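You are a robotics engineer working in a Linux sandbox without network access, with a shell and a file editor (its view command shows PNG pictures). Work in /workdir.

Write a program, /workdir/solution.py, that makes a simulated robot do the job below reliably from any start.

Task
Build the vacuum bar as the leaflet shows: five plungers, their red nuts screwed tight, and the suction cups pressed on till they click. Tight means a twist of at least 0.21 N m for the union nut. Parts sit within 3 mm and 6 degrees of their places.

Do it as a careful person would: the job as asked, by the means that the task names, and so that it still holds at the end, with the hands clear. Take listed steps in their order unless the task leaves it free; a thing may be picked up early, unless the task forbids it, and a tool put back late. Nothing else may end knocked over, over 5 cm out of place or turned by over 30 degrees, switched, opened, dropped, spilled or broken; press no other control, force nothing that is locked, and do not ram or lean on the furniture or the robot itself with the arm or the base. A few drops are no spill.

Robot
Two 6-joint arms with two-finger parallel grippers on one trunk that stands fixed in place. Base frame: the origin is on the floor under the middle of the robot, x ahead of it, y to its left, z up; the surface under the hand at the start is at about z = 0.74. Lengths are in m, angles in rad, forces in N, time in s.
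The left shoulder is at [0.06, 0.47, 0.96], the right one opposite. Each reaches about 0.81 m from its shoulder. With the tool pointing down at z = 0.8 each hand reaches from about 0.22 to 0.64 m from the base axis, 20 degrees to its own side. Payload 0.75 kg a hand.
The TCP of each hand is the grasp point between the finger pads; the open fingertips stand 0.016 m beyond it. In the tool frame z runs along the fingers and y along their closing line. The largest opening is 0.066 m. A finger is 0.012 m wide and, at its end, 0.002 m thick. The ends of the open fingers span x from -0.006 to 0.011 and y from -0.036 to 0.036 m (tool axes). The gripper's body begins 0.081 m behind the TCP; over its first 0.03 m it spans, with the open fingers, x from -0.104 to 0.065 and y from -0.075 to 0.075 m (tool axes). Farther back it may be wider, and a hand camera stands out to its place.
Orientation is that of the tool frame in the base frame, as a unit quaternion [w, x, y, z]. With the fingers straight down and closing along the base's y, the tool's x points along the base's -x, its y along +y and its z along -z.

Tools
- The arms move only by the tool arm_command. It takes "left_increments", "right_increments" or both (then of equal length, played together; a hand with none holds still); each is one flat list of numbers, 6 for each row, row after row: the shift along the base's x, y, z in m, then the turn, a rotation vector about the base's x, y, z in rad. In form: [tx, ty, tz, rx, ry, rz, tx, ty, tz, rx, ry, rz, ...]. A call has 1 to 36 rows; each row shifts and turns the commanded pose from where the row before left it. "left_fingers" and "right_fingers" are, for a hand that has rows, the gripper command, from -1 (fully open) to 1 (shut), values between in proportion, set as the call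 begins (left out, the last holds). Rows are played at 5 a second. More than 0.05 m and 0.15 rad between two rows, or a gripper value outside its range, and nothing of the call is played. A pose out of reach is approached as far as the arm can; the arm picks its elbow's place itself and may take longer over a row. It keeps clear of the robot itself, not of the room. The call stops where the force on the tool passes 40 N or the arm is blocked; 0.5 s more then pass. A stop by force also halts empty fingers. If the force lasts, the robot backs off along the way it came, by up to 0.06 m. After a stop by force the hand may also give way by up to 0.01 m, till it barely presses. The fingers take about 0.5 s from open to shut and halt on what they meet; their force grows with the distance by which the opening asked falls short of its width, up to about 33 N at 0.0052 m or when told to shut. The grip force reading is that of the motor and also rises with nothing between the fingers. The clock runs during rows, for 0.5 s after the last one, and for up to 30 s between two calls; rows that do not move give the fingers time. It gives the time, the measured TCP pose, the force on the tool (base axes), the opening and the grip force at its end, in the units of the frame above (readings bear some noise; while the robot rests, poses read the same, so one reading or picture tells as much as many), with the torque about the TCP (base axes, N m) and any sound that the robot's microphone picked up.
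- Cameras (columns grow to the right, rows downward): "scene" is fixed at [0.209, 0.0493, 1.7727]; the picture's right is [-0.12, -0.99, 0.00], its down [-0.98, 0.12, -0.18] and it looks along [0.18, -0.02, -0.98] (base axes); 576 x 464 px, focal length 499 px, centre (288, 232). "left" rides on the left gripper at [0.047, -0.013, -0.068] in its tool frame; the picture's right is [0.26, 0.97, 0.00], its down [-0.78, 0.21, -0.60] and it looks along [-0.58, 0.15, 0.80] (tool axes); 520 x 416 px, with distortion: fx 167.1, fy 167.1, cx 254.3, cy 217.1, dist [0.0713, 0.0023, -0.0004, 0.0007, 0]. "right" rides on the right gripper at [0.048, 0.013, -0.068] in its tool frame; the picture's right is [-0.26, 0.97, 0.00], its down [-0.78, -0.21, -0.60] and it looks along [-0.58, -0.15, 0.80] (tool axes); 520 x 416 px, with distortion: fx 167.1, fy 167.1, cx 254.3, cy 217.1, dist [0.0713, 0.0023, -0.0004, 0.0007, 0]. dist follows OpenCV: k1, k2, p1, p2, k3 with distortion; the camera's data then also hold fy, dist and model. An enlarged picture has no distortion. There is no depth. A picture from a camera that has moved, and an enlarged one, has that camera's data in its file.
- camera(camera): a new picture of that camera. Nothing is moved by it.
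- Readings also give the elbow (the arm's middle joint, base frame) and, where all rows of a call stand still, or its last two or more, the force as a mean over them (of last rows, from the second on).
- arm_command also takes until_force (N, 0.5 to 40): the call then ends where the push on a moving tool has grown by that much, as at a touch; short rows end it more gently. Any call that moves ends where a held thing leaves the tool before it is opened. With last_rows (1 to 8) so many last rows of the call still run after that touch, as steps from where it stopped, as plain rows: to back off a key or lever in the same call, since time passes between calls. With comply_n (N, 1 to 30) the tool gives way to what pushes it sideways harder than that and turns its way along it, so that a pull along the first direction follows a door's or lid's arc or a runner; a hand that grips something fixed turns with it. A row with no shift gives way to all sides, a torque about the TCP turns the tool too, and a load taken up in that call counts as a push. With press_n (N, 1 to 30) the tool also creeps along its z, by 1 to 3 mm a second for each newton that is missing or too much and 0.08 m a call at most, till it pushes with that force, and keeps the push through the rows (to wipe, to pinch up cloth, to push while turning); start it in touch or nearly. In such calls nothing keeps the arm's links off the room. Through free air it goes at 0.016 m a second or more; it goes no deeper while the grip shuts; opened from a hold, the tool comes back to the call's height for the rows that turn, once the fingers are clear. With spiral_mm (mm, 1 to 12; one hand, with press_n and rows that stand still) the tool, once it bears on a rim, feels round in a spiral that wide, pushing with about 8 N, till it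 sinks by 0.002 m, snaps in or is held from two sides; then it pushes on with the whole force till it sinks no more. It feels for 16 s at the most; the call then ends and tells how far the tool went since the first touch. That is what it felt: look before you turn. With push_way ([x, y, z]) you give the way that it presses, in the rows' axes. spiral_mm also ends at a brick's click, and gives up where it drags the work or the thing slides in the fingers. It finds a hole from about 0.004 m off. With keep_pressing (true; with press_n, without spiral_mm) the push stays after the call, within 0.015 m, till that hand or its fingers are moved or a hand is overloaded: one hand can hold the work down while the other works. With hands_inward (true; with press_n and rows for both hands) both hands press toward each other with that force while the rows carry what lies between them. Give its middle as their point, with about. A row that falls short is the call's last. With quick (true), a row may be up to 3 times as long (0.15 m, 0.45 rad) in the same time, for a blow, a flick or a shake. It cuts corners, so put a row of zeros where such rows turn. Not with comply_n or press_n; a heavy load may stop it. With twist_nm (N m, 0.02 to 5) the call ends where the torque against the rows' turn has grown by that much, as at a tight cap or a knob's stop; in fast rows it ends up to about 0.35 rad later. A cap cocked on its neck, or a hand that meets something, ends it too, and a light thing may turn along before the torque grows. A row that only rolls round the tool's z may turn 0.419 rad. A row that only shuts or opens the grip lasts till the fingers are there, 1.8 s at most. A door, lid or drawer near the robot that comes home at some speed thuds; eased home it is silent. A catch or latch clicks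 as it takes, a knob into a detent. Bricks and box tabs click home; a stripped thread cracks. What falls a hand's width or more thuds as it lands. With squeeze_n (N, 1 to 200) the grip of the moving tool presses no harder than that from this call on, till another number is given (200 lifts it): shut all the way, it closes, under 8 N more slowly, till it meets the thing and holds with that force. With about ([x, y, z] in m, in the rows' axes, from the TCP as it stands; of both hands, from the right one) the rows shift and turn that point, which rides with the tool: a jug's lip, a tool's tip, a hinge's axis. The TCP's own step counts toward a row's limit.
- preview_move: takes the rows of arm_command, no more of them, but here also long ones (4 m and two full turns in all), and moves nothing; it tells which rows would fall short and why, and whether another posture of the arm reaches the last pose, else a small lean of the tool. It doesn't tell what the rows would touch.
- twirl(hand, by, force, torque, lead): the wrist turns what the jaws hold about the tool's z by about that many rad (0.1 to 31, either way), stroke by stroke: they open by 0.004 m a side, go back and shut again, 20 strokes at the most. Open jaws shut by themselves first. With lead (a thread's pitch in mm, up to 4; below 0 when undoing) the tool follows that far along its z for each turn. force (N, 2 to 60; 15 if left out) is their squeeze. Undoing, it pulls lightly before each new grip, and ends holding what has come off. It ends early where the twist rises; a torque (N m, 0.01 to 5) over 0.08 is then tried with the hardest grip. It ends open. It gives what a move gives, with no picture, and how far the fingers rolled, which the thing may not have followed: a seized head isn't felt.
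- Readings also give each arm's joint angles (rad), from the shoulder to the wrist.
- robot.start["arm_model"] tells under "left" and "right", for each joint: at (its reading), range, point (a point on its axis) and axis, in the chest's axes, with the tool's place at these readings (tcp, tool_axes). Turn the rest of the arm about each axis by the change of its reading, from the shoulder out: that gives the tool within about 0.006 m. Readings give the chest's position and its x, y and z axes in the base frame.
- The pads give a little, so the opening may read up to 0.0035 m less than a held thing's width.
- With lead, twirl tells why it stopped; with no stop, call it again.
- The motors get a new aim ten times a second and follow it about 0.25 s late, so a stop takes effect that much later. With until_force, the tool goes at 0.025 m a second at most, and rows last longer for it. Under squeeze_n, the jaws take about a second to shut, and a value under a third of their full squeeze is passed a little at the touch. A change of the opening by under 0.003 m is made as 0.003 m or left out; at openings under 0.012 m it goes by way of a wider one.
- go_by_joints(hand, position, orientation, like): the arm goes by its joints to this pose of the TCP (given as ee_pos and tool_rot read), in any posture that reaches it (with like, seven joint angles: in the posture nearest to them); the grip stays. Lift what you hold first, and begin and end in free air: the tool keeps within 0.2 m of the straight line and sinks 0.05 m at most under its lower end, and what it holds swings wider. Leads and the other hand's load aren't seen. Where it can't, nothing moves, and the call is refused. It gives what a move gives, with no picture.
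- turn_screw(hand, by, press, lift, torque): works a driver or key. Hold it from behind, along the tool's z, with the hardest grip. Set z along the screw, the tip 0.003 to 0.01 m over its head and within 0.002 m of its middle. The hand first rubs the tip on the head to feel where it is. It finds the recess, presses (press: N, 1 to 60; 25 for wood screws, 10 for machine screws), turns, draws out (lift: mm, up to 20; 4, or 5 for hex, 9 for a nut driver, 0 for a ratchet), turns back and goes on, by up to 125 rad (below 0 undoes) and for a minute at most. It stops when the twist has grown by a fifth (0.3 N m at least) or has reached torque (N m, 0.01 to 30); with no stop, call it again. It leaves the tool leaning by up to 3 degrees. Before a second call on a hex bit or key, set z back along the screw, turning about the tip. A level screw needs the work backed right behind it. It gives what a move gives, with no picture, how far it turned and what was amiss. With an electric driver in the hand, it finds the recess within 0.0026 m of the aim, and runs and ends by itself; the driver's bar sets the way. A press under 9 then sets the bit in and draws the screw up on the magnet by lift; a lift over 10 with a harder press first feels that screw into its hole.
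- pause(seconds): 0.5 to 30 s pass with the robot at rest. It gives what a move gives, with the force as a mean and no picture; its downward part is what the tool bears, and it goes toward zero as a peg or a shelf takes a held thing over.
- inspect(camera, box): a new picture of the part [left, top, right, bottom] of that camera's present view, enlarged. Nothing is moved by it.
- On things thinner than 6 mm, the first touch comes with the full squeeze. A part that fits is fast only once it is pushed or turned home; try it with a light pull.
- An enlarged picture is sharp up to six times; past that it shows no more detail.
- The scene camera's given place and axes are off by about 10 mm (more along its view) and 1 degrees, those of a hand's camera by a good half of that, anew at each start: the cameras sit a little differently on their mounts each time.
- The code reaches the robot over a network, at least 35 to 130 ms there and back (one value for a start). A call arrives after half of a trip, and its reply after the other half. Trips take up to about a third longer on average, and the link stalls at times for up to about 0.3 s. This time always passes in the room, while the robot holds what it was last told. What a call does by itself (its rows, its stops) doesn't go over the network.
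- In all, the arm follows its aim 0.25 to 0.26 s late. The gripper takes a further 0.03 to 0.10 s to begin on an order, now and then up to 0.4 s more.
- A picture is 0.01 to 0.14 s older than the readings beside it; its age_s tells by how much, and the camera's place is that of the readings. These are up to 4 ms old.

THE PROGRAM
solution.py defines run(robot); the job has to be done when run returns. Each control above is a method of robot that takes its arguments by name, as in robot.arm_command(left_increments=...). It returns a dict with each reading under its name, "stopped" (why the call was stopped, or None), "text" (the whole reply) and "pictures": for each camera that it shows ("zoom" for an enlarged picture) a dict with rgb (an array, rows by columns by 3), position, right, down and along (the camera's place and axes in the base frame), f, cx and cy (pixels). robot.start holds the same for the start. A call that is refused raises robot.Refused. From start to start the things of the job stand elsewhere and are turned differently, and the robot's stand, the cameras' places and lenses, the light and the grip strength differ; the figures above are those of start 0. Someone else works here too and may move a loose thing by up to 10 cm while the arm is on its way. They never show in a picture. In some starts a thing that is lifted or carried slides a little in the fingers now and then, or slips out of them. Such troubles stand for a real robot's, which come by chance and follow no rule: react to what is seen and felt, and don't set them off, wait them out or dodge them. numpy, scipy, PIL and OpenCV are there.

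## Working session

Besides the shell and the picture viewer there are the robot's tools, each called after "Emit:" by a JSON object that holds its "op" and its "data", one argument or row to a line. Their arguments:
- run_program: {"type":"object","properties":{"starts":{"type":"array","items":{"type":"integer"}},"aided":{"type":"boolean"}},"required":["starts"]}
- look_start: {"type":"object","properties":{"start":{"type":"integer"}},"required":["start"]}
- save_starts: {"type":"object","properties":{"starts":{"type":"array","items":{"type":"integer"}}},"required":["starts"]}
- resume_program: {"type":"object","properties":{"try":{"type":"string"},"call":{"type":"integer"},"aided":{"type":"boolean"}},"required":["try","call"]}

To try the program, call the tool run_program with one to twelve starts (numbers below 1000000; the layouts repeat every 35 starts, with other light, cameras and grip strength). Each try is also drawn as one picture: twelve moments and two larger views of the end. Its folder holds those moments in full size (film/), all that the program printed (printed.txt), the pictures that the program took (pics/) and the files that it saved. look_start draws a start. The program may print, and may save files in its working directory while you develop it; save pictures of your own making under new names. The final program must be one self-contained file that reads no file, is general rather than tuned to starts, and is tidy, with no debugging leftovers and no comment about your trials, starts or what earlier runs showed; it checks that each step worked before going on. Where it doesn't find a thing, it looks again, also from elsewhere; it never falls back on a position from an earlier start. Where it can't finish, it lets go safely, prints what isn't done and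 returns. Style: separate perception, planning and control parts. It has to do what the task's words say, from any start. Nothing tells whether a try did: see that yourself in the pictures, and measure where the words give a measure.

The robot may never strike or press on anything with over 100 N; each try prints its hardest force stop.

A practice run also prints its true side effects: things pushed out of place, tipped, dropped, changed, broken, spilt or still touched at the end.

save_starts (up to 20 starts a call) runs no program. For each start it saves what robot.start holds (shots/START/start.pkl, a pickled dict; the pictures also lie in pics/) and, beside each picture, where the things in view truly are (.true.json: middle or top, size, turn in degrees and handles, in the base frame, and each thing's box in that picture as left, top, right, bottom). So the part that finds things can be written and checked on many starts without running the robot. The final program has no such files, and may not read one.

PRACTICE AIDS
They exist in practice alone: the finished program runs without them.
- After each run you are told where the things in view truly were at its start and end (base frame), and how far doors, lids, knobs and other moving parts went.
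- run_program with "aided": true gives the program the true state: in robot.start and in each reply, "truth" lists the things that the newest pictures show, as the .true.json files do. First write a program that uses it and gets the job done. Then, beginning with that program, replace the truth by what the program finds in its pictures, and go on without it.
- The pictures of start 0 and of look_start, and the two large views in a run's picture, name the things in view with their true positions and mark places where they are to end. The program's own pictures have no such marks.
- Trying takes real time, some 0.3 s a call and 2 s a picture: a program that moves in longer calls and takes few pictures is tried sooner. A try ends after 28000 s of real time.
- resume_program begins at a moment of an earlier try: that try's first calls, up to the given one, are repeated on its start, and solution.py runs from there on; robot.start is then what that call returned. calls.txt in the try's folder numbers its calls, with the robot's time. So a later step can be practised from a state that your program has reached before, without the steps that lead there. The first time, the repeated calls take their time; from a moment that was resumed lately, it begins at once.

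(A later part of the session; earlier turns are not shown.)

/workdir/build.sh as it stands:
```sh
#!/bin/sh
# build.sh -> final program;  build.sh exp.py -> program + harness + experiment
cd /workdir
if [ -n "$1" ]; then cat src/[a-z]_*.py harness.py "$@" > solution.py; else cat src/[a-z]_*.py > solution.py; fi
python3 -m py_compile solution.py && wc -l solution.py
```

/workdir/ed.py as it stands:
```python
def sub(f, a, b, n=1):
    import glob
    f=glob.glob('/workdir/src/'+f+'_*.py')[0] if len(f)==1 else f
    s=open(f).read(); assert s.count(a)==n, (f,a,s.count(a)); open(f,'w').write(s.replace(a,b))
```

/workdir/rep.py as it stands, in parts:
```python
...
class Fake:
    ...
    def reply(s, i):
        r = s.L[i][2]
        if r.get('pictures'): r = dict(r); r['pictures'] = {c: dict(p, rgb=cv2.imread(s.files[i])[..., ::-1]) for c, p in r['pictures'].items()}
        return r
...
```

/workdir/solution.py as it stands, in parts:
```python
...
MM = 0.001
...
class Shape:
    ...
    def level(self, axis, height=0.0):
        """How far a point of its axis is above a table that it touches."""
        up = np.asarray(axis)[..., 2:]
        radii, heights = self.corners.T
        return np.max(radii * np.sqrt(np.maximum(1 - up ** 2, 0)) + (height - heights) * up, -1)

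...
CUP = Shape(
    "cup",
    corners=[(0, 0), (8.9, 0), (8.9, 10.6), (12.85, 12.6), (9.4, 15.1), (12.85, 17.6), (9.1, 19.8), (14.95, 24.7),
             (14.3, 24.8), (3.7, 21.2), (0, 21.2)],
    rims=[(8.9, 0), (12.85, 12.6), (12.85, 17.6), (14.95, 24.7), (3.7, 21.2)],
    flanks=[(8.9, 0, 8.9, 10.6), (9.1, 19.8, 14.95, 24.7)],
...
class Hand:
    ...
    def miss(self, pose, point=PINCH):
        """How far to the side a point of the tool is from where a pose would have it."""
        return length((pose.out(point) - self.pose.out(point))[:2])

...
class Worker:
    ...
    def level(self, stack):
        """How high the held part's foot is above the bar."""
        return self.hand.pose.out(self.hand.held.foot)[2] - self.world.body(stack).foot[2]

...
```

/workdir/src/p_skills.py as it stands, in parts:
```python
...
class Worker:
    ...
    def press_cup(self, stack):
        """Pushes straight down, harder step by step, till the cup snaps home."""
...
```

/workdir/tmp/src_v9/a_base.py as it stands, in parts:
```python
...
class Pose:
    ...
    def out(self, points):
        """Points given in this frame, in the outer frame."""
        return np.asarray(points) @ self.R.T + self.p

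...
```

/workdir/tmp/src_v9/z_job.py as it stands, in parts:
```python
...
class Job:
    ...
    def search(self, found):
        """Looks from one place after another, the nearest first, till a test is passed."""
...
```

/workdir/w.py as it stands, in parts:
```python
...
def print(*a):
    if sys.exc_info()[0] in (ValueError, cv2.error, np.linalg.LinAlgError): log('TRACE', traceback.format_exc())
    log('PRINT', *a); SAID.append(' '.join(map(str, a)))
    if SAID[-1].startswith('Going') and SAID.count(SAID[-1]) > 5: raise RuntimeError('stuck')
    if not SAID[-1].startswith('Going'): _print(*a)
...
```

```bash
cd /workdir; sed -n 575,720p runs/028_start28/out.txt | cut -c1-200
```

```text
[401]   line_up -> True 
[401]   r.lower_cup(Fit(cup,2,51.5),.)
[402]    . r t571 n9 p [503.8 -45.3 859.8] e [0.6 -0.8 0.7] az 135 F [2.0 1.1 2.7] T -0.01 gap 22.6    
[403]    . r t572 n2 p [499.9 -49.1 854.0] e [-4.8 -0.9 -6.7] az 135 F [-4.3 -4.5 -1.0] T 0.02 gap 22.2    squeeze_n=200
[403]    r.stand_cup(Stack(2,2))
[404]     r.sight_held(.,(Stack(2,2))) -> False pinch [-0.2 0.0 0.4] axis [14.5 -0.5] sq 0.00 tilt [0.7 1.0] 0.18/0.69
[404]     sight Stack(2,2) True 0.69/0.58 rel [3.3 3.8 -65.6] chg [0.2 -0.4 -0.1]
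[404]     r.cup_on_tip(Stack(2,2)) -> False aside [-3.3 -3.8 51.3]
[404]    stand_cup -> False 
[405]    . r t576 n1 p [499.6 -49.3 852.7] e [-0.5 -0.3 -1.4] az 135 F [9.0 7.6 0.9] T 0.02 gap 22.2    
[406]    . r t577 n3 p [499.6 -49.3 852.7]  az 135 F [8.8 8.6 0.6] T 0.08 gap 22.6    squeeze_n=12
[406]   lower_cup -> False 
[406] PRINT Going on after: a cup wouldn't go on
[406] l.get_clear()
[406] r.get_clear()
[407]  . r t579 n5 p [498.1 -51.4 903.9] e [-2.5 -0.5 -0.9] az 135 F [3.0 2.6 -4.3] T 0.02 gap 22.6    
[407] r.set_down()
[408]  . r t582 n16 p [337.9 1.2 769.7] e [1.3 0.5 -0.1] az 120 F [1.2 1.2 3.1] T -0.04 gap 22.6    
[409]  r.sight_held() -> False pinch [-0.2 0.0 0.4] axis [14.5 -0.5] sq 0.00 tilt [-0.1 -0.1] 0.12/0.75
[410]  . r t587 n7 p [337.8 -0.7 752.6] e [-0.4 -0.3 -0.7] az 120 F [0.7 0.4 2.7] T -0.07 gap 22.6    
[411]  . r t588 n1 p [337.8 -0.7 752.6] e [0.0 0.0 0.0] az 120 F [0.8 2.3 -2.1] T 0.05 gap 22.6    
[412]  . r t589 n3 p [337.6 -1.3 752.5]  az 120 F [0.1 1.1 -2.3] T 0.02 gap 40.6    squeeze_n=200
[413]  . r t592 n10 p [337.1 -2.3 896.7] e [-1.2 -0.1 0.3] az 119 F [0.4 -0.3 -4.4] T 0.01 gap 40.6    
[414]  sight Part(cup) True 0.63/1.00 rel [6.5 4.8 -156.0] chg [5.6 3.0 0.2]
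[414]  .recover() -> None 
[414] CHECKPOINT t 592 [0, 2, 2, 0, 0]
[416] r.scan() -> None nccpppnccnc bar [503.2 -44.7 89.7] True off [1.3 0.6 -0.5 -1.1 -1.2 -1.4] tz 740.6
[416]  .next_move(cup,(Stack(1,2),Stack(2,2))) -> (right,0.2618,Part(cup),Fit(cup,2,51.5)) 
[416] r.pick(Part(cup),0.2618)
[417]  . r t596 n6 p [345.0 3.0 898.0] e [1.2 -1.5 1.6] az 145 F [5.1 9.0 -0.7] T 0.05 gap 45.6    
[419]  r.scan() -> None nccpppnccnc bar [503.1 -44.7 89.6] True off [1.2 0.6 -0.5 -1.0 -1.2 -1.3] tz 740.6
[420]  sight Part(cup) True 0.59/1.00 rel [-2.1 -0.5 -157.9] chg [-0.0 -0.0 0.0]
[421]  . r t599 n7 p [342.2 3.4 772.5] e [0.0 0.9 -0.2] az 145 F [0.4 1.6 3.3] T -0.03 gap 45.6    
[422]  sight Part(cup) True 0.67/1.00 rel [0.8 -1.5 -33.0] chg [0.1 -1.0 -1.2]
[422]  r.feel_down(Pose([342.7 2.2 774.4]),Part(cup))
[423]   . r t600 n2 p [342.7 3.4 762.3] e [0.4 0.6 -0.3] az 145 F [0.3 2.4 2.5] T -0.01 gap 45.6    
[423]  r.feel_down(Pose([342.7 2.2 766.4]),Part(cup))
[424]   . r t601 n2 p [343.2 2.2 754.7] e [-0.2 -0.4 0.1] az 145 F [0.9 1.5 3.3] T -0.03 gap 45.6    
[425]  . r t604 n6 p [342.9 0.6 751.9]  az 145 F [0.9 0.9 2.6] T -0.04 gap 23.3    squeeze_n=12
[426]  . r t606 n10 p [342.7 -0.8 900.0] e [-1.3 -0.6 -1.9] az 145 F [-0.7 0.9 -4.8] T 0.01 gap 23.3    
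[427]  r.sight_held() -> True pinch [-2.0 -0.1 -1.8] axis [13.5 1.1] sq 0.11 tilt [-1.8 0.3] 0.76/0.77
[427] r.fit(Stack(2,2))
[428]  . r t610 n12 p [502.9 -48.0 902.8] e [-0.7 -2.2 -2.4] az 135 F [-13.0 -11.6 -2.9] T 0.00 gap 23.3    
[429]  r.sight_held(.,(Stack(2,2))) -> True pinch [-2.1 -0.1 -1.7] axis [13.5 1.0] sq 0.11 tilt [0.0 0.2] 0.76/0.77
[429]  sight Stack(2,2) True 0.61/1.00 rel [0.1 3.3 -114.1] chg [-0.1 0.2 0.1]
[429]  r.line_up(Stack(2,2),.)
[430]   . r t612 n5 p [501.4 -44.2 874.5] e [0.8 1.7 1.3] az 135 F [-2.8 -2.5 1.2] T 0.03 gap 26.2    
[431]   r.sight_held(.,(Stack(2,2))) -> True pinch [-2.1 -0.1 -2.0] axis [13.5 0.8] sq 0.00 tilt [0.2 -0.2] 0.74/0.77
[431]   sight Stack(2,2) True 0.65/1.00 rel [1.6 -0.7 -86.0] chg [-0.2 0.0 -0.1]
[432]   . r t614 n2 p [501.3 -45.2 863.6] e [0.1 0.9 -0.3] az 135 F [3.0 1.9 2.5] T 0.00 gap 26.2    
[433]   r.sight_held(.,(Stack(2,2))) -> True pinch [-2.0 -0.1 -2.1] axis [13.6 0.8] sq 0.00 tilt [0.1 -0.2] 0.75/0.77
[433]   sight Stack(2,2) True 0.66/0.81 rel [2.0 -0.1 -75.0] chg [0.2 -0.3 0.0]
[433]  line_up -> True 
[433]  r.lower_cup(Fit(cup,2,51.5),.)
[434]   . r t616 n6 p [502.8 -45.6 859.3] e [0.7 -0.4 2.9] az 135 F [1.5 2.2 4.5] T -0.01 gap 26.2    
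[435]   . r t617 n2 p [503.1 -45.4 859.4] e [1.1 -0.4 1.5] az 135 F [4.3 3.0 5.6] T 0.01 gap 25.8    squeeze_n=200
[435]   r.stand_cup(Stack(2,2))
[436]    r.sight_held(.,(Stack(2,2))) -> True pinch [-1.6 -0.1 -2.3] axis [16.8 0.6] sq 0.00 tilt [2.2 2.0] 0.75/0.75
[436]    sight Stack(2,2) True 0.66/0.76 rel [0.3 0.4 -70.5] chg [0.2 -0.0 0.3]
[436]    r.cup_on_tip(Stack(2,2)) -> True aside [0.0 -0.2 59.1]
[437]    . r t618 n1 p [502.2 -45.9 858.6] e [-0.3 0.1 -0.5] az 135 F [13.7 11.5 0.6] T 0.03 gap 25.8    
[438]    r.sight_held(.,(Stack(2,2))) -> True pinch [-1.6 -0.1 -2.3] axis [16.7 0.6] sq 0.00 tilt [0.0 0.0] 0.72/0.74
[438]    sight Stack(2,2) True 0.68/0.76 rel [0.8 0.9 -70.0] chg [-0.1 0.0 -0.1]
[438]    r.cup_on_tip(Stack(2,2)) -> True aside [-0.1 -0.3 58.7]
[438]   stand_cup -> True 
[438]   r.press_cup(Stack(2,2))
[439]    . r t620 n1 p [503.0 -45.6 856.6] e [0.7 -0.3 5.1] az 135 F [0.5 -2.2 13.8] T 0.02 gap 25.8    
[440]    . r t621 n1 p [502.1 -45.9 851.7] e [-0.2 0.0 0.2] az 135 F [-2.5 -2.7 10.4] T 0.03 gap 25.8  snap  
[441]    . r t621 n1 p [502.3 -45.8 852.0] e [0.1 0.0 0.6] az 135 F [-2.8 -2.1 9.1] T 0.02 gap 25.7    
[441]   press_cup -> True 
[441]  lower_cup -> True 
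[441]  r.leave(Fit(cup,2,51.5))
[441]   r.straighten(Fit(cup,2,51.5))
[442]    r.sight_top(Stack(2,3),0.0578) -> True Fit(cup,2,52.0) tilt 0.4 0.74/0.74 0.69/0.66 0.74/0.74 bar [503.2 -45.0 89.6]
[443]   . r t623 n1 p [502.1 -45.7 851.9] e [-0.1 0.2 0.0] az 135 F [-4.2 -3.7 -4.3] T 0.02 gap 25.7    
[444]   . r t624 n3 p [502.5 -46.1 851.3]  az 135 F [4.9 4.0 0.3] T -0.03 gap 43.7    squeeze_n=200
[445]   r.sight_top(Stack(2,3),0.0578) -> True Fit(cup,2,52.1) tilt 0.3 0.73/1.00 0.68/0.66 0.73/1.00 bar [502.9 -45.1 89.6]
[446]   . r t627 n5 p [501.8 -46.5 895.3] e [-1.0 0.3 -1.4] az 135 F [1.8 1.9 -4.3] T 0.03 gap 43.7    
[446] CHECKPOINT t 627 [0, 2, 3, 0, 0]
[446]  .next_move(cup,(Stack(1,2))) -> (right,0.08727,Part(cup),Fit(cup,1,51.5)) 
[446] r.pick(Part(cup),0.08727)
[447]  . r t633 n19 p [359.9 -262.9 898.5] e [1.7 -1.2 2.9] az 80 F [6.0 5.7 -0.8] T -0.02 gap 46.7    
[448]  r.scan() -> None nccpppnccn bar [502.9 -45.0 89.6] True off [1.2 0.5 -0.6 -1.1 -1.2 -1.3] tz 740.7
[449]  sight Part(cup) True 0.65/1.00 rel [-2.4 0.4 -158.0] chg [-0.2 -0.1 -0.1]
[450]  . r t635 n7 p [356.5 -262.6 770.6] e [-0.8 0.8 -2.1] az 80 F [1.2 0.5 3.3] T -0.07 gap 46.7    
[451]  sight Part(cup) True 0.66/1.00 rel [0.9 -0.6 -30.1] chg [-0.2 -0.4 -0.2]
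[451]  r.feel_down(Pose([359.1 -263.0 774.3]),Part(cup))
[452]   . r t636 n2 p [357.0 -262.4 762.2] e [-0.3 0.6 -0.4] az 80 F [1.6 0.8 2.3] T -0.06 gap 46.7    
[452]  r.feel_down(Pose([359.1 -263.0 766.3]),Part(cup))
[453]   . r t637 n2 p [357.4 -261.8 754.1] e [0.4 0.9 -0.5] az 80 F [1.4 1.4 2.6] T -0.06 gap 46.7    
[454]  . r t640 n6 p [358.3 -263.4 753.3]  az 80 F [1.0 0.0 4.2] T 0.04 gap 23.5    squeeze_n=12
[455]  . r t642 n10 p [357.5 -264.9 905.0] e [-1.5 -0.9 1.7] az 80 F [-0.2 0.4 -6.9] T 0.02 gap 23.4    
[456]  r.sight_held() -> True pinch [-0.1 -0.0 -1.1] axis [4.3 -0.7] sq 0.11 tilt [-1.4 -0.0] 0.69/0.76
[456] r.fit(Stack(1,2))
[457]  . r t647 n20 p [500.7 -114.8 904.6] e [-1.2 1.2 -1.7] az 125 F [-5.6 -4.9 0.6] T -0.00 gap 23.4    
[458]  r.sight_held(.,(Stack(1,2))) -> True pinch [-0.1 -0.0 -1.0] axis [4.4 -0.7] sq 0.11 tilt [0.4 0.2] 0.67/0.77
[458]  sight Stack(1,2) True 0.58/1.00 rel [1.5 -0.4 -116.0] chg [-0.2 -0.2 -0.0]
[458]  r.line_up(Stack(1,2),.)
[459]   . r t650 n5 p [503.5 -115.7 873.1] e [0.5 -1.3 -1.3] az 125 F [-5.8 -4.2 0.0] T 0.03 gap 26.3    
[460]   r.sight_held(.,(Stack(1,2))) -> True pinch [0.0 0.0 -1.4] axis [4.5 -0.6] sq 0.00 tilt [-0.1 0.4] 0.67/0.76
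[460]   sight Stack(1,2) True 0.59/0.92 rel [-1.3 0.4 -84.7] chg [-0.1 -0.3 -0.3]
[461]   . r t652 n2 p [503.9 -114.8 867.2] e [1.3 -0.7 2.3] az 125 F [-0.8 -0.7 2.4] T -0.02 gap 26.4    
[462]   r.sight_held(.,(Stack(1,2))) -> True pinch [0.1 0.0 -1.4] axis [4.5 -0.6] sq 0.00 tilt [-0.1 0.2] 0.68/0.77
[462]   sight Stack(1,2) True 0.62/0.83 rel [-1.4 -0.3 -78.6] chg [0.2 -0.0 0.0]
[462]  line_up -> True 
[462]  r.lower_cup(Fit(cup,1,51.5),.)
[463]   . r t654 n8 p [504.1 -113.2 860.6] e [2.4 0.4 3.1] az 125 F [-0.8 -0.2 4.1] T 0.02 gap 26.2    
[464]   . r t655 n2 p [503.1 -114.6 859.4] e [0.7 -0.0 0.3] az 125 F [-6.2 -5.3 2.4] T 0.02 gap 25.6    squeeze_n=200
[464]   r.stand_cup(Stack(1,2))
[465]    r.sight_held(.,(Stack(1,2))) -> True pinch [0.3 -0.1 -2.6] axis [7.0 0.4] sq 0.00 tilt [1.5 2.1] 0.67/0.72
[465]    sight Stack(1,2) True 0.65/0.71 rel [-0.7 -0.6 -70.9] chg [0.0 -0.1 -0.2]
[465]    r.cup_on_tip(Stack(1,2)) -> True aside [-0.1 -0.3 59.5]
[465]   stand_cup -> True 
[465]   r.press_cup(Stack(1,2))
[466]    . r t657 n1 p [504.2 -113.9 856.1] e [1.2 -0.3 4.5] az 125 F [3.1 2.4 12.9] T -0.00 gap 25.6    
[467]    . r t658 n1 p [504.8 -114.0 854.9] e [1.6 -0.6 3.4] az 125 F [5.5 3.8 16.1] T 0.01 gap 25.4    
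[468]    . r t658 n1 p [503.5 -114.5 851.7] e [0.4 -0.3 0.2] az 125 F [7.3 4.9 14.9] T -0.04 gap 25.4  snap  
[469]    . r t659 n1 p [503.1 -114.5 850.7] e [-0.0 -0.1 -0.9] az 125 F [-5.4 -5.0 3.2] T 0.04 gap 25.1    
[469]   press_cup -> True 
[469]  lower_cup -> True 
[469]  r.leave(Fit(cup,1,51.5))
[469] LIFT
[470]   . r t660 n1 p [503.0 -114.1 852.7] e [0.2 0.4 -0.5] az 125 F [-4.6 -3.9 -10.1] T 0.02 gap 25.1    
[471]   . r t660 n1 p [503.0 -114.2 852.4] e [-0.1 -0.0 -0.3] az 125 F [6.6 6.2 2.7] T 0.01 gap 25.1    
[471]   r.straighten(Fit(cup,1,51.5))
[472]    r.sight_top(Stack(1,3),0.0578) -> True Fit(cup,1,54.3) tilt 1.7 0.66/0.70 0.70/0.63 0.66/0.70 bar [502.7 -44.8 89.6]
[473]    . r t662 n1 p [503.1 -114.0 851.4] e [0.2 0.1 1.6] az 125 F [-0.5 -0.4 14.9] T -0.06 gap 25.1    
[474]    . r t663 n1 p [503.7 -114.1 851.4] e [0.6 -0.3 1.7] az 125 F [1.4 1.6 11.1] T 0.01 gap 25.1    
[475]    r.sight_top(Stack(1,3),0.0578) -> True Fit(cup,1,52.4) tilt 1.4 0.65/0.70 0.67/0.62 0.65/0.70 bar [503.1 -44.7 89.7]
[476]   . r t664 n1 p [503.4 -114.3 851.2] e [-0.1 -0.2 0.5] az 125 F [2.2 0.7 -2.2] T -0.00 gap 25.1    
[477]   . r t666 n3 p [503.4 -114.3 851.2]  az 125 F [0.5 0.4 0.6] T -0.05 gap 43.1    squeeze_n=200
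[478]   r.sight_top(Stack(1,3),0.0578) -> True Fit(cup,1,52.5) tilt 1.5 0.70/1.00 0.67/0.62 0.70/1.00 bar [503.1 -44.8 89.6]
[479]   . r t668 n5 p [504.0 -113.9 896.3] e [0.8 -0.2 0.6] az 125 F [-0.1 -0.1 -4.3] T 0.01 gap 43.1    
[479] CHECKPOINT t 668 [0, 3, 3, 0, 0]
[479] l.get_clear()
[479] r.get_clear()
[480]  . r t669 n3 p [504.3 -113.6 897.0] e [0.5 0.0 0.6] az 125 F [-0.8 0.0 -4.5] T 0.00 gap 43.1    
[480]  .recover() -> None 
[481] . r t674 n23 p [299.0 -519.9 1041.2] e [-0.9 -0.1 3.0] az 90 F [4.9 -1.0 3.1] T 0.00 gap 43.1    
[481] PRINT Not done: 3 plungers aren't in, 3 nuts aren't tight, 3 cups aren't on straight.
[481] END
```

```bash
cd /workdir; for s in 20 22 26; do echo == $s; grep -n -A22 "LIFT" runs/028_start$s/out.txt | grep -E "LIFT|sight_top|refit|snap|pop|press_cup|lower_cup" | cut -c1-150; done
```

```text
== 20
363:[279] LIFT
368-[284]   r.sight_top(Stack(2,3),0.0578) -> True Fit(cup,2,52.6) tilt 0.8 0.75/1.00 0.71/0.66 0.75/1.00 bar [423.4 20.6 88.3]
416:[309] LIFT
420-[312]    r.sight_top(Stack(1,3),0.0578) -> True Fit(cup,1,52.1) tilt 0.7 0.70/0.73 0.70/0.62 0.70/0.73 bar [423.1 20.9 88.3]
423-[315]   r.sight_top(Stack(1,3),0.0578) -> True Fit(cup,1,52.3) tilt 0.8 0.70/1.00 0.71/0.62 0.70/1.00 bar [423.1 20.8 88.3]
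== 22
531:[415] LIFT
535-[418]    l.sight_top(Stack(1,3),0.0578) -> True Fit(cup,1,52.8) tilt 8.7 0.75/0.72 0.67/0.66 0.75/0.72 bar [525.0 80.8 91.7]
538-[421]    l.sight_top(Stack(1,3),0.0578) -> True Fit(cup,1,52.7) tilt 8.4 0.51/0.73 0.68/0.66 0.51/0.73 bar [524.7 81.1 91.7]
540-[423]    l.sight_top(Stack(1,3),0.0578) -> True Fit(cup,1,52.4) tilt 2.5 0.76/0.72 0.67/0.66 0.76/0.72 bar [524.4 81.1 91.7]
542-[425]    l.sight_top(Stack(1,3),0.0578) -> True Fit(cup,1,52.4) tilt 1.8 0.76/0.72 0.66/0.65 0.76/0.72 bar [524.0 81.4 91.6]
545-[428]   l.sight_top(Stack(1,3),0.0578) -> True Fit(cup,1,52.3) tilt 1.9 0.74/1.00 0.67/0.65 0.74/1.00 bar [523.9 81.4 91.6]
598:[457] LIFT
603-[462]   l.sight_top(Stack(2,3),0.0578) -> True Fit(cup,2,52.1) tilt 0.4 0.68/1.00 0.70/0.64 0.68/1.00 bar [523.7 82.1 91.3]
== 26
343:[258] LIFT
347-[261]    l.sight_top(Stack(1,3),0.0578) -> True Fit(cup,1,51.3) tilt 1.3 0.62/0.80 0.66/0.60 0.62/0.80 bar [427.6 102.4 92.6]
350-[264]   l.sight_top(Stack(1,3),0.0578) -> True Fit(cup,1,51.5) tilt 1.4 0.65/0.98 0.65/0.60 0.65/0.98 bar [427.3 102.6 92.6]
398:[291] LIFT
403-[296]   l.sight_top(Stack(2,3),0.0578) -> True Fit(cup,2,52.5) tilt 0.4 0.62/1.00 0.66/0.57 0.62/1.00 bar [426.5 102.2 92.7]
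```

```bash
cd /workdir; rm -f runs/028_*/state_*.pkl; cat > tmp/t64.py <<'E'
import glob,re
import numpy as np
pre=[];n=0
for f in sorted(glob.glob('runs/02[3678]_*/out.txt')+glob.glob('runs/019_*/out.txt')):
    L=open(f).read().split('\n')
    for i,l in enumerate(L):
        if '.press_cup(' in l:
            es=[];snap=False
            for m in L[i+1:]:
                if 'press_cup ->' in m or ' . ' not in m: break
                g=re.search(r' e \[(\S+) (\S+) (\S+)\]',m)
                if 'snap' in m or 'click' in m: snap=True;break
                if g: es.append(float(g.group(3)))
            n+=1
            if not snap or (es and min(es)<2.0): print(f[5:17],i,snap,es)
            if snap: pre.append(len(es))
print(n,np.bincount(pre))
E
python3 tmp/t64.py
```

```text
019_start11/ 1400 True [1.2]
019_start12/ 1109 True [1.7]
019_start15/ 1465 False [5.3, 4.6, 2.5, -2.9, 1.3]
019_start6/o 861 True [1.3]
019_start6/o 1097 True [3.5, 1.3]
023_start109 1127 True [1.5]
026_start20/ 958 False [4.3, 0.0, -0.4, 0.1, 0.1, -0.4, -0.4, -1.6, 1.6]
026_start20/ 995 False [0.4, 0.4, -0.0, 0.2, 0.3, 0.4, -0.1, -1.8, -1.0]
028_start28/ 439 False [1.2, 0.8, 0.6, 0.8, -0.0, -7.9, -9.0]
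028_start28/ 474 False [-8.5, 0.7]
028_start28/ 500 False [-9.5, 0.2]
169 [24 92 44  3]
```

```bash
cd /workdir; sed -n 945,1030p runs/026_start20/out.txt | cut -c1-170
```

```text
[656] . r t913 n27 p [301.5 -520.2 1043.4] e [1.7 0.3 5.1] az 90 F [5.7 -0.9 3.2] T -0.02 gap 45.1    
[656] l.refit(Fit(cup,3,54.6),0)
[657]  . l t918 n22 p [420.5 92.1 865.5] e [-0.1 -2.4 -1.9] az 45 F [0.1 -0.2 3.0] T 0.03 gap 46.0    
[658]  l.sight_top(Stack(3,3),0.0578) -> True Fit(cup,3,54.4) tilt 0.9 0.64/1.00 0.68/0.59 0.64/1.00 bar [422.5 23.9 90.2]
[659]  . l t920 n2 p [423.2 95.1 853.9] e [-0.2 1.3 -1.4] az 45 F [0.0 -0.5 2.1] T -0.03 gap 46.0    
[660]  . l t923 n6 p [421.6 95.2 851.3]  az 45 F [-1.5 -0.2 3.7] T 0.01 gap 25.5    squeeze_n=12
[660]  l.lower_cup(Fit(cup,3,54.4),.)
[661]   . l t925 n2 p [420.8 95.7 851.0] e [-1.0 -0.1 -2.2] az 45 F [-3.2 2.5 -0.1] T 0.01 gap 25.5    
[662]   . l t926 n2 p [420.9 95.6 853.6] e [-0.8 -0.1 -1.1] az 45 F [-1.6 0.6 -4.7] T -0.01 gap 25.1    squeeze_n=200
[662]   l.stand_cup(Stack(3,2))
[663]    l.sight_held(.,(Stack(3,2))) -> True pinch [-1.6 -0.0 -4.4] axis [-0.6 0.2] sq 0.00 tilt [0.5 0.1] 0.67/0.72
[663]    sight Stack(3,2) True 0.68/0.66 rel [1.3 -1.4 -67.0] chg [-0.1 0.3 -0.3]
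[663]    l.cup_on_tip(Stack(3,2)) -> True aside [-0.2 0.2 57.4]
[663]   stand_cup -> True 
[663]   l.press_cup(Stack(3,2))
[664]    . l t927 n1 p [421.5 95.1 852.3] e [0.5 0.2 4.3] az 45 F [-3.8 4.6 10.2] T -0.03 gap 25.1    
[665]    . l t928 n1 p [421.3 95.3 848.0] e [0.2 0.2 0.0] az 45 F [3.4 -3.1 16.5] T 0.01 gap 25.1    
[666]    . l t929 n1 p [421.1 95.5 847.6] e [-0.1 0.2 -0.4] az 45 F [6.0 -7.3 11.7] T -0.01 gap 25.1    
[667]    . l t930 n1 p [421.6 95.4 848.0] e [0.4 0.5 0.1] az 45 F [4.0 -3.7 16.2] T 0.01 gap 25.1    
[668]    . l t930 n1 p [421.3 95.1 848.0] e [0.4 0.1 0.1] az 45 F [4.1 -3.4 22.1] T -0.02 gap 25.1    
[669]    . l t931 n1 p [421.0 95.4 847.6] e [-0.1 0.1 -0.4] az 45 F [3.1 -3.0 23.9] T -0.04 gap 25.1    
[670]    . l t932 n1 p [421.0 95.4 847.6] e [-0.1 0.1 -0.4] az 45 F [-2.2 2.9 25.1] T 0.03 gap 25.1    
[671]    . l t933 n1 p [421.0 95.4 846.4] e [0.0 0.1 -1.6] az 45 F [-1.8 2.3 26.3] T -0.00 gap 24.8    
[672]    . l t934 n1 p [420.8 95.1 848.0] e [0.0 -0.4 1.6] az 45 F [-4.7 6.1 -8.3] T -0.00 gap 24.6    
[673]    l.sight_held(.,(Stack(3,2))) -> True pinch [-1.7 0.0 -5.9] axis [-1.1 -0.1] sq 0.00 tilt [0.2 0.1] 0.64/0.70
[673]    sight Stack(3,2) True 0.70/0.58 rel [1.6 -1.4 -60.9] chg [0.1 -0.2 0.2]
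[673]    l.cup_on_tip(Stack(3,2)) -> True aside [-0.3 0.2 52.8]
[673]   press_cup -> True 
[673]  lower_cup -> True 
[673]  l.leave(Fit(cup,3,54.4))
[673]   l.straighten(Fit(cup,3,54.4))
[674]    l.sight_top(Stack(3,3),0.0578) -> True Fit(cup,3,52.4) tilt 0.1 0.62/0.70 0.69/0.58 0.62/0.70 bar [422.4 23.9 90.2]
[675]   . l t936 n1 p [420.5 95.3 849.5] e [-0.2 -0.1 1.7] az 45 F [-7.3 7.6 -6.4] T 0.04 gap 24.6    
[676]   . l t938 n3 p [421.1 95.3 849.4]  az 45 F [3.8 -3.3 -0.6] T 0.04 gap 42.8    squeeze_n=200
[677]   l.sight_top(Stack(3,3),0.0578) -> True Fit(cup,3,54.7) tilt 0.4 0.67/1.00 0.68/0.61 0.67/1.00 bar [422.4 24.0 90.2]
[678]   . l t940 n5 p [420.8 95.6 893.0] e [-0.7 0.1 -0.5] az 45 F [1.3 -1.4 -4.3] T -0.03 gap 42.8    
[678] CHECKPOINT t 940 [3, 3, 3, 3, 2]
[678]  .regrasp(Fit(cup,3,54.7)) -> (left,0) 
[678] l.refit(Fit(cup,3,54.7),0)
[679]  . l t942 n2 p [422.7 94.6 868.6] e [-0.2 0.7 1.0] az 40 F [1.1 -0.8 2.0] T 0.04 gap 45.8    
[680]  l.sight_top(Stack(3,3),0.0578) -> True Fit(cup,3,54.4) tilt 0.5 0.65/1.00 0.67/0.59 0.65/1.00 bar [422.4 24.0 90.2]
[681]  . l t943 n2 p [422.3 94.9 856.6] e [-0.6 0.7 1.3] az 40 F [0.5 -0.2 2.9] T 0.02 gap 45.8    
[682]  . l t946 n6 p [421.1 95.6 853.2]  az 40 F [-0.2 -0.2 2.6] T 0.02 gap 26.0    squeeze_n=12
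[682]  l.lower_cup(Fit(cup,3,54.4),.)
[683]   . l t948 n2 p [420.8 95.6 853.2] e [-0.1 -0.2 -1.8] az 40 F [11.5 -12.1 -4.9] T -0.01 gap 26.0    
[684]   . l t948 n2 p [420.6 95.8 852.6] e [-0.3 -0.2 -3.9] az 40 F [11.8 -12.6 -3.5] T 0.04 gap 25.5    squeeze_n=200
[684]   l.stand_cup(Stack(3,2))
[685]    l.sight_held(.,(Stack(3,2))) -> True pinch [-1.8 0.1 -2.5] axis [-0.6 -0.7] sq 0.00 tilt [-0.4 -0.5] 0.64/0.74
[685]    sight Stack(3,2) True 0.68/0.61 rel [1.5 -1.4 -66.1] chg [-0.1 0.4 -0.4]
[685]    l.cup_on_tip(Stack(3,2)) -> True aside [-0.1 0.2 54.6]
[685]   stand_cup -> True 
[685]   l.press_cup(Stack(3,2))
[686]    . l t950 n1 p [420.5 95.3 850.3] e [-0.0 -0.2 0.4] az 40 F [2.6 -3.0 11.9] T 0.02 gap 25.5    
[687]    . l t951 n1 p [421.1 95.3 850.3] e [0.4 0.2 0.4] az 40 F [5.1 -4.0 13.5] T 0.01 gap 25.5    
[688]    . l t952 n1 p [421.0 95.4 849.9] e [0.2 0.2 -0.0] az 40 F [-0.2 0.6 15.7] T -0.03 gap 25.5    
[689]    . l t952 n1 p [421.0 95.3 850.1] e [0.3 0.2 0.2] az 40 F [-4.1 4.6 16.9] T 0.01 gap 25.5    
[690]    . l t953 n1 p [420.9 95.5 850.1] e [0.1 0.2 0.3] az 40 F [0.7 1.9 23.7] T 0.02 gap 25.5    
[691]    . l t954 n1 p [421.1 95.2 850.2] e [0.4 0.2 0.4] az 40 F [-2.0 3.1 21.9] T -0.01 gap 25.5    
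[692]    . l t955 n1 p [421.1 95.2 849.8] e [0.4 0.2 -0.1] az 40 F [5.1 -3.4 29.3] T 0.01 gap 25.5    
[693]    . l t956 n1 p [420.9 95.5 848.1] e [0.1 0.2 -1.8] az 40 F [-0.6 1.3 25.2] T 0.03 gap 25.3    
[694]    . l t956 n1 p [420.7 95.6 847.0] e [-0.2 -0.0 -1.0] az 40 F [0.1 0.8 3.0] T -0.01 gap 24.8    
[695]    l.sight_held(.,(Stack(3,2))) -> True pinch [-2.1 0.0 -5.3] axis [-1.4 -0.1] sq 0.00 tilt [-0.5 0.5] 0.64/0.71
[695]    sight Stack(3,2) True 0.71/0.58 rel [1.6 -1.6 -60.1] chg [0.1 -0.0 0.0]
[695]    l.cup_on_tip(Stack(3,2)) -> True aside [-0.0 -0.1 51.4]
[695]   press_cup -> True 
[695]  lower_cup -> True 
[695]  l.leave(Fit(cup,3,54.4))
[695]   l.straighten(Fit(cup,3,54.4))
[696]    l.sight_top(Stack(3,3),0.0578) -> True Fit(cup,3,51.5) tilt 0.7 0.62/0.71 0.69/0.58 0.62/0.71 bar [422.4 24.0 90.2]
[697]   . l t958 n1 p [420.7 95.6 847.0] e [-0.0 0.0 0.0] az 40 F [-6.1 7.8 -0.1] T 0.01 gap 24.8    
[698]   . l t961 n3 p [421.0 95.3 847.0]  az 40 F [2.4 -3.3 1.4] T -0.00 gap 42.8    squeeze_n=200
[699]   l.sight_top(Stack(3,3),0.0578) -> True Fit(cup,3,51.4) tilt 0.5 0.68/1.00 0.70/0.60 0.68/1.00 bar [422.4 24.0 90.2]
[700]   . l t963 n5 p [422.1 94.2 891.9] e [1.6 -0.0 -1.5] az 40 F [1.3 -1.5 -4.3] T 0.00 gap 42.8    
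[700] CHECKPOINT t 963 [3, 3, 3, 3, 2]
[700]  .next_move(cup,(Stack(4,2))) -> (right,-0.08727,Part(cup),Body(cup,[282.0 0.0 738.9],[0.0 0.0 57.3])) 
[701] . l t969 n21 p [298.7 521.5 1040.6] e [-0.7 1.7 2.4] az 90 F [5.2 0.5 3.5] T -0.04 gap 42.8    
[701] r.pick(Part(cup),-0.08727)
[702]  . r t973 n16 p [281.3 -290.2 891.2] e [0.7 2.4 -2.6] az 130 F [0.6 1.3 2.3] T 0.01 gap 45.1    
[704]  r.scan() -> None c bar [422.5 24.0 90.2] True off [0.9 -0.2 0.1 -2.8 1.0 -2.6] tz 738.9
[705]  sight Part(cup) True 0.64/1.00 rel [1.0 -2.7 -152.2] chg [0.1 -0.1 0.1]
[706]  . r t976 n7 p [280.6 -294.6 769.6] e [-2.6 -0.6 -1.3] az 130 F [1.4 1.6 3.1] T 0.04 gap 45.1    
[707]  sight Part(cup) True 0.62/1.00 rel [1.3 2.5 -30.5] chg [-0.4 0.5 0.2]
[707]  r.feel_down(Pose([284.8 -290.2 772.2]),Part(cup))
[708]   . r t977 n2 p [281.3 -292.5 760.9] e [-0.7 0.5 -0.1] az 130 F [-1.5 -1.1 2.7] T 0.01 gap 45.1    
[708]  r.feel_down(Pose([284.8 -290.2 764.2]),Part(cup))
[709]   . r t978 n2 p [280.7 -293.6 753.1] e [-1.8 -0.1 0.1] az 130 F [-4.2 -3.2 3.7] T 0.02 gap 45.1    
```

```bash
cd /workdir; cat > tmp/e70.py <<'E'
from ed import sub
sub('p', '''        """Pushes straight down, harder step by step, till the cup snaps home."""''',
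 '''        """Pushes straight down, harder step by step, till the cup snaps home or is found to be there."""''')
sub('p', '''            if hand.reply["stopped"] or hand.miss(home) > 4 * MM or self.level(stack) < CUP.home - 4 * MM:
                break
''', '''            far_enough = self.level(stack) < CUP.home + (1 if force > 9 else -4) * MM
            if far_enough or hand.reply["stopped"] or hand.miss(home) > 4 * MM:
                break
''')
E
./py tmp/e70.py; ./build.sh; python3 lint.py; awk 'length>120' solution.py | wc -l; grep -n -A14 "def press_cup" solution.py; rm -rf tmp/src_v10; cp -r src tmp/src_v10; cp solution.py tmp/solution_v10.py; grep -n -E "open\(|pickle|import |truth|log\(" solution.py
```

```text
2536 solution.py
unused local guess locate
unused local around table_beside
unused local spread __init__
unused local grow match
unused local thing match
unused local camera screen_for
unused local sight screen_for
unused local up swung
unused local hinge slants
unused local hidden scan
unused local fits scan
unused local hidden fit_stacks
unused local view fit_stacks
unused local forms sight_held
unused local step sight_held
unused local cells clearance
unused local axes rests
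unused local half rests
unused local now early_move
unused local start swivel
unused local good outcome
never used run
attr? start 1777
attr? Refused 2400
attr? arm_command 1859
attr? go_by_joints 1911
attr? suppress 2225
attr? start 2397
attr? suppress 2514
attr? inspect 1106
0
2220:    def press_cup(self, stack):
2221-        """Pushes straight down, harder step by step, till the cup snaps home or is found to be there."""
2222-        hand = self.hand
2223-        home = hand.pose.shifted((CUP.home - self.level(stack)) * UP)
2224-        for force in range(6, 28, 3):
2225-            with contextlib.suppress(Mishap):
2226-                hand.move(home, push=force)
2227-            if hand.heard("snap", "click"):
2228-                hand.move(home, push=3)
2229-                return True
2230-            far_enough = self.level(stack) < CUP.home + (1 if force > 9 else -4) * MM
2231-            if far_enough or hand.reply["stopped"] or hand.miss(home) > 4 * MM:
2232-                break
2233-        hand.relax()
2234-        return self.cup_on_tip(stack) and self.level(stack) < self.CUP_ON
6:import contextlib
7:import copy
8:import functools
9:import itertools
11:import cv2
12:import numpy as np
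13:from scipy.optimize import linear_sum_assignment
14:from scipy.spatial.transform import Rotation
449:        self.sighting = np.array([x / z, y / z, np.log(z)])
1010:            sightings.append([x / z, y / z, np.log(z)])
```

```bash
cd /workdir; cat src/z_job.py
```

```text
# ======================================================================
# The job
# ======================================================================

class Job:
    """Follows the leaflet: all plungers, then all nuts, then all cups."""
    # (x, y, azimuth, tilt, distance) for either hand: the first ones for the survey, the others for searching
    VIEWS = [(0.53, 0.1, 0, 25, 0.32), (0.36, 0.1, -30, 10, 0.25), (0.62, 0.12, -35, 30, 0.27),
             (0.6, 0.33, -60, 25, 0.25), (0.38, 0.35, 30, 10, 0.25)]
    SEARCH_VIEWS = [(0.55, 0.5, 0, 10, 0.24), (0.42, 0.5, -70, 15, 0.24), (0.28, 0.28, -50, 0, 0.24),
                    (0.45, 0.25, 60, 0, 0.24), (0.3, 0.0, -90, 15, 0.24), (0.5, -0.05, -50, 35, 0.26),
                    (0.68, 0.25, -20, 30, 0.26), (0.5, 0.42, 80, 10, 0.24)]
    MISHAPS_ALLOWED = 30

    def __init__(self, robot):
        self.world = World({name: Arm(robot.start, name) for name in HANDS})
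        self.planner = Planner(self.world)
        self.workers = {name: Worker(robot, self.world, self.planner, name) for name in HANDS}
        self.setbacks = Mishap, robot.Refused, ValueError, cv2.error  # the last two: a picture that can't be fitted
        self.survey = list(itertools.product(HANDS, self.VIEWS))  # the views that are still to be taken
        self.target = None  # the fitting that the part in hand is to become
        self.lost = dict.fromkeys(ORDER, 0)  # how many parts the last search didn't find; they are sought again last

    def use(self, name):
        """The worker of that name, with the other one out of its way."""
        for worker in self.workers.values():
            if worker.name != name:
                worker.park()
        return self.workers[name]

    def search(self, found):
        """Looks from one place after another, the nearest first, till a test is passed."""
        for worker in sorted(self.workers.values(), key=lambda worker: worker.parked):
            views = [worker.view_pose(*view) for view in self.VIEWS + self.SEARCH_VIEWS]
            if not worker.parked and not found():
                worker.eye.scan()
            while views and not found():
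                nearest = np.argmin([length(view.p - worker.hand.pose.p) for view in views])
                self.use(worker.name).look_from(views.pop(nearest))
        return found()

    def look_at(self, part):
        """Looks down on a loose part with the nearer hand."""
        point = self.world.body(part).foot
        worker = self.use(HANDS[int(point[1] < 0)])
        outward = (point - worker.hand.arm.shoulder) * [1, worker.side, 0]
        tilt = np.interp(length(outward), [0.4, 0.7], [0, 35])
        worker.look_from(worker.view_pose(point[0], worker.side * point[1], azimuth_of(outward) / DEG, tilt, 0.22))
        worker.confirm(part)

    def step(self):
        """Does the next thing that is to be done. False if nothing is left."""
        world = self.world
        if self.survey:
            name, view = self.survey.pop(0)
            self.use(name).look_from(self.workers[name].view_pose(*view))
            return True
        if not self.search(lambda: world.bar_sure) and not world.bar_known:
            raise Unfinished("the bar isn't to be seen")
        for stack in world.stacks:
            if stack.parts and not stack.parts[-1].fast:
                self.secure(stack.parts[-1])
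                return True
        for shape in ORDER:
            stacks = [stack for stack in world.stacks if stack.wanted is shape]
            if stacks:
                self.carry(shape, stacks)
                return True
        return False

    def secure(self, fitting):
        """Brings home a part that is on its stack."""
        if fitting.shape is NUT and fitting.level < Worker.ON_THREAD:
            name, grasp, closings = self.planner.strokes(fitting)
            self.use(name).tighten(fitting, grasp, closings)
        else:
            name, lean = self.planner.regrasp(fitting)
            self.use(name).refit(fitting, lean)

    def carry(self, shape, stacks):
        world, planner = self.world, self.planner
        self.search(lambda: world.parts(shape) and world.missing(shape) <= self.lost[shape])
        self.lost[shape] = world.missing(shape)
        if not world.parts(shape):
            raise Unfinished(f"a {shape.name} isn't to be seen")
        bare = not any(stack.parts for stack in world.stacks)
        move = planner.rescue(shape) or bare and planner.early_move() or planner.next_move(shape, stacks)
        if not move:
            for part in world.parts(shape):
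                self.look_at(part)
            raise Mishap(f"no {shape.name} can be brought to a free socket")
        name, lean, part, target = move
        worker = self.use(name)
        worker.pick(part, lean)
        if isinstance(target, Fitting):
            self.target = target
            worker.fit(target.stack)
        else:
            worker.set_down(target)
        self.target = None

    def recover(self):
        """Gets both hands clear and empty."""
        for worker in self.workers.values():
            worker.get_clear()
            if worker.hand.held:
                worker.set_down()
            if self.target and self.target.stack.wanted is self.target.shape and not worker.parked:
                worker.look_on(self.target.stack)
        self.target, self.world.bar_sure = None, False

    def build(self):
        """Works till all is done, getting over mishaps on the way."""
        mishaps, troubled = 0, False
        while True:
            try:
                if troubled:
                    self.recover()
                troubled = False
                if not self.step():
                    return
                self.planner.unrest /= 2
            except self.setbacks as mishap:
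                mishaps, troubled = mishaps + 1, True
                if mishaps > self.MISHAPS_ALLOWED:
                    raise Unfinished(mishap) from mishap
                print("Going on after:", mishap)
                self.planner.unrest += 1

    def finish(self):
        """Sets down whatever is still held, and draws both hands back."""
        for _ in range(3):
            with contextlib.suppress(*self.setbacks):
                self.recover()
                for worker in self.workers.values():
                    worker.park()
                return

    def outcome(self):
        """What is done and what isn't, in words."""
        good = [part.shape for stack in self.world.stacks for part in stack.parts if part.fast and part.tilt < 6 * DEG]
        lacking = [len(self.world.stacks) - good.count(shape) for shape in ORDER]
        if any(lacking):
            return "Not done: {} plungers aren't in, {} nuts aren't tight, {} cups aren't on straight.".format(*lacking)
        return "Done: all plungers are in, their nuts tight and their cups on."


def run(robot):
    job = Job(robot)
    try:
        job.build()
    except Unfinished as reason:
        print("Giving up:", reason)
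    job.finish()
    print(job.outcome())
```

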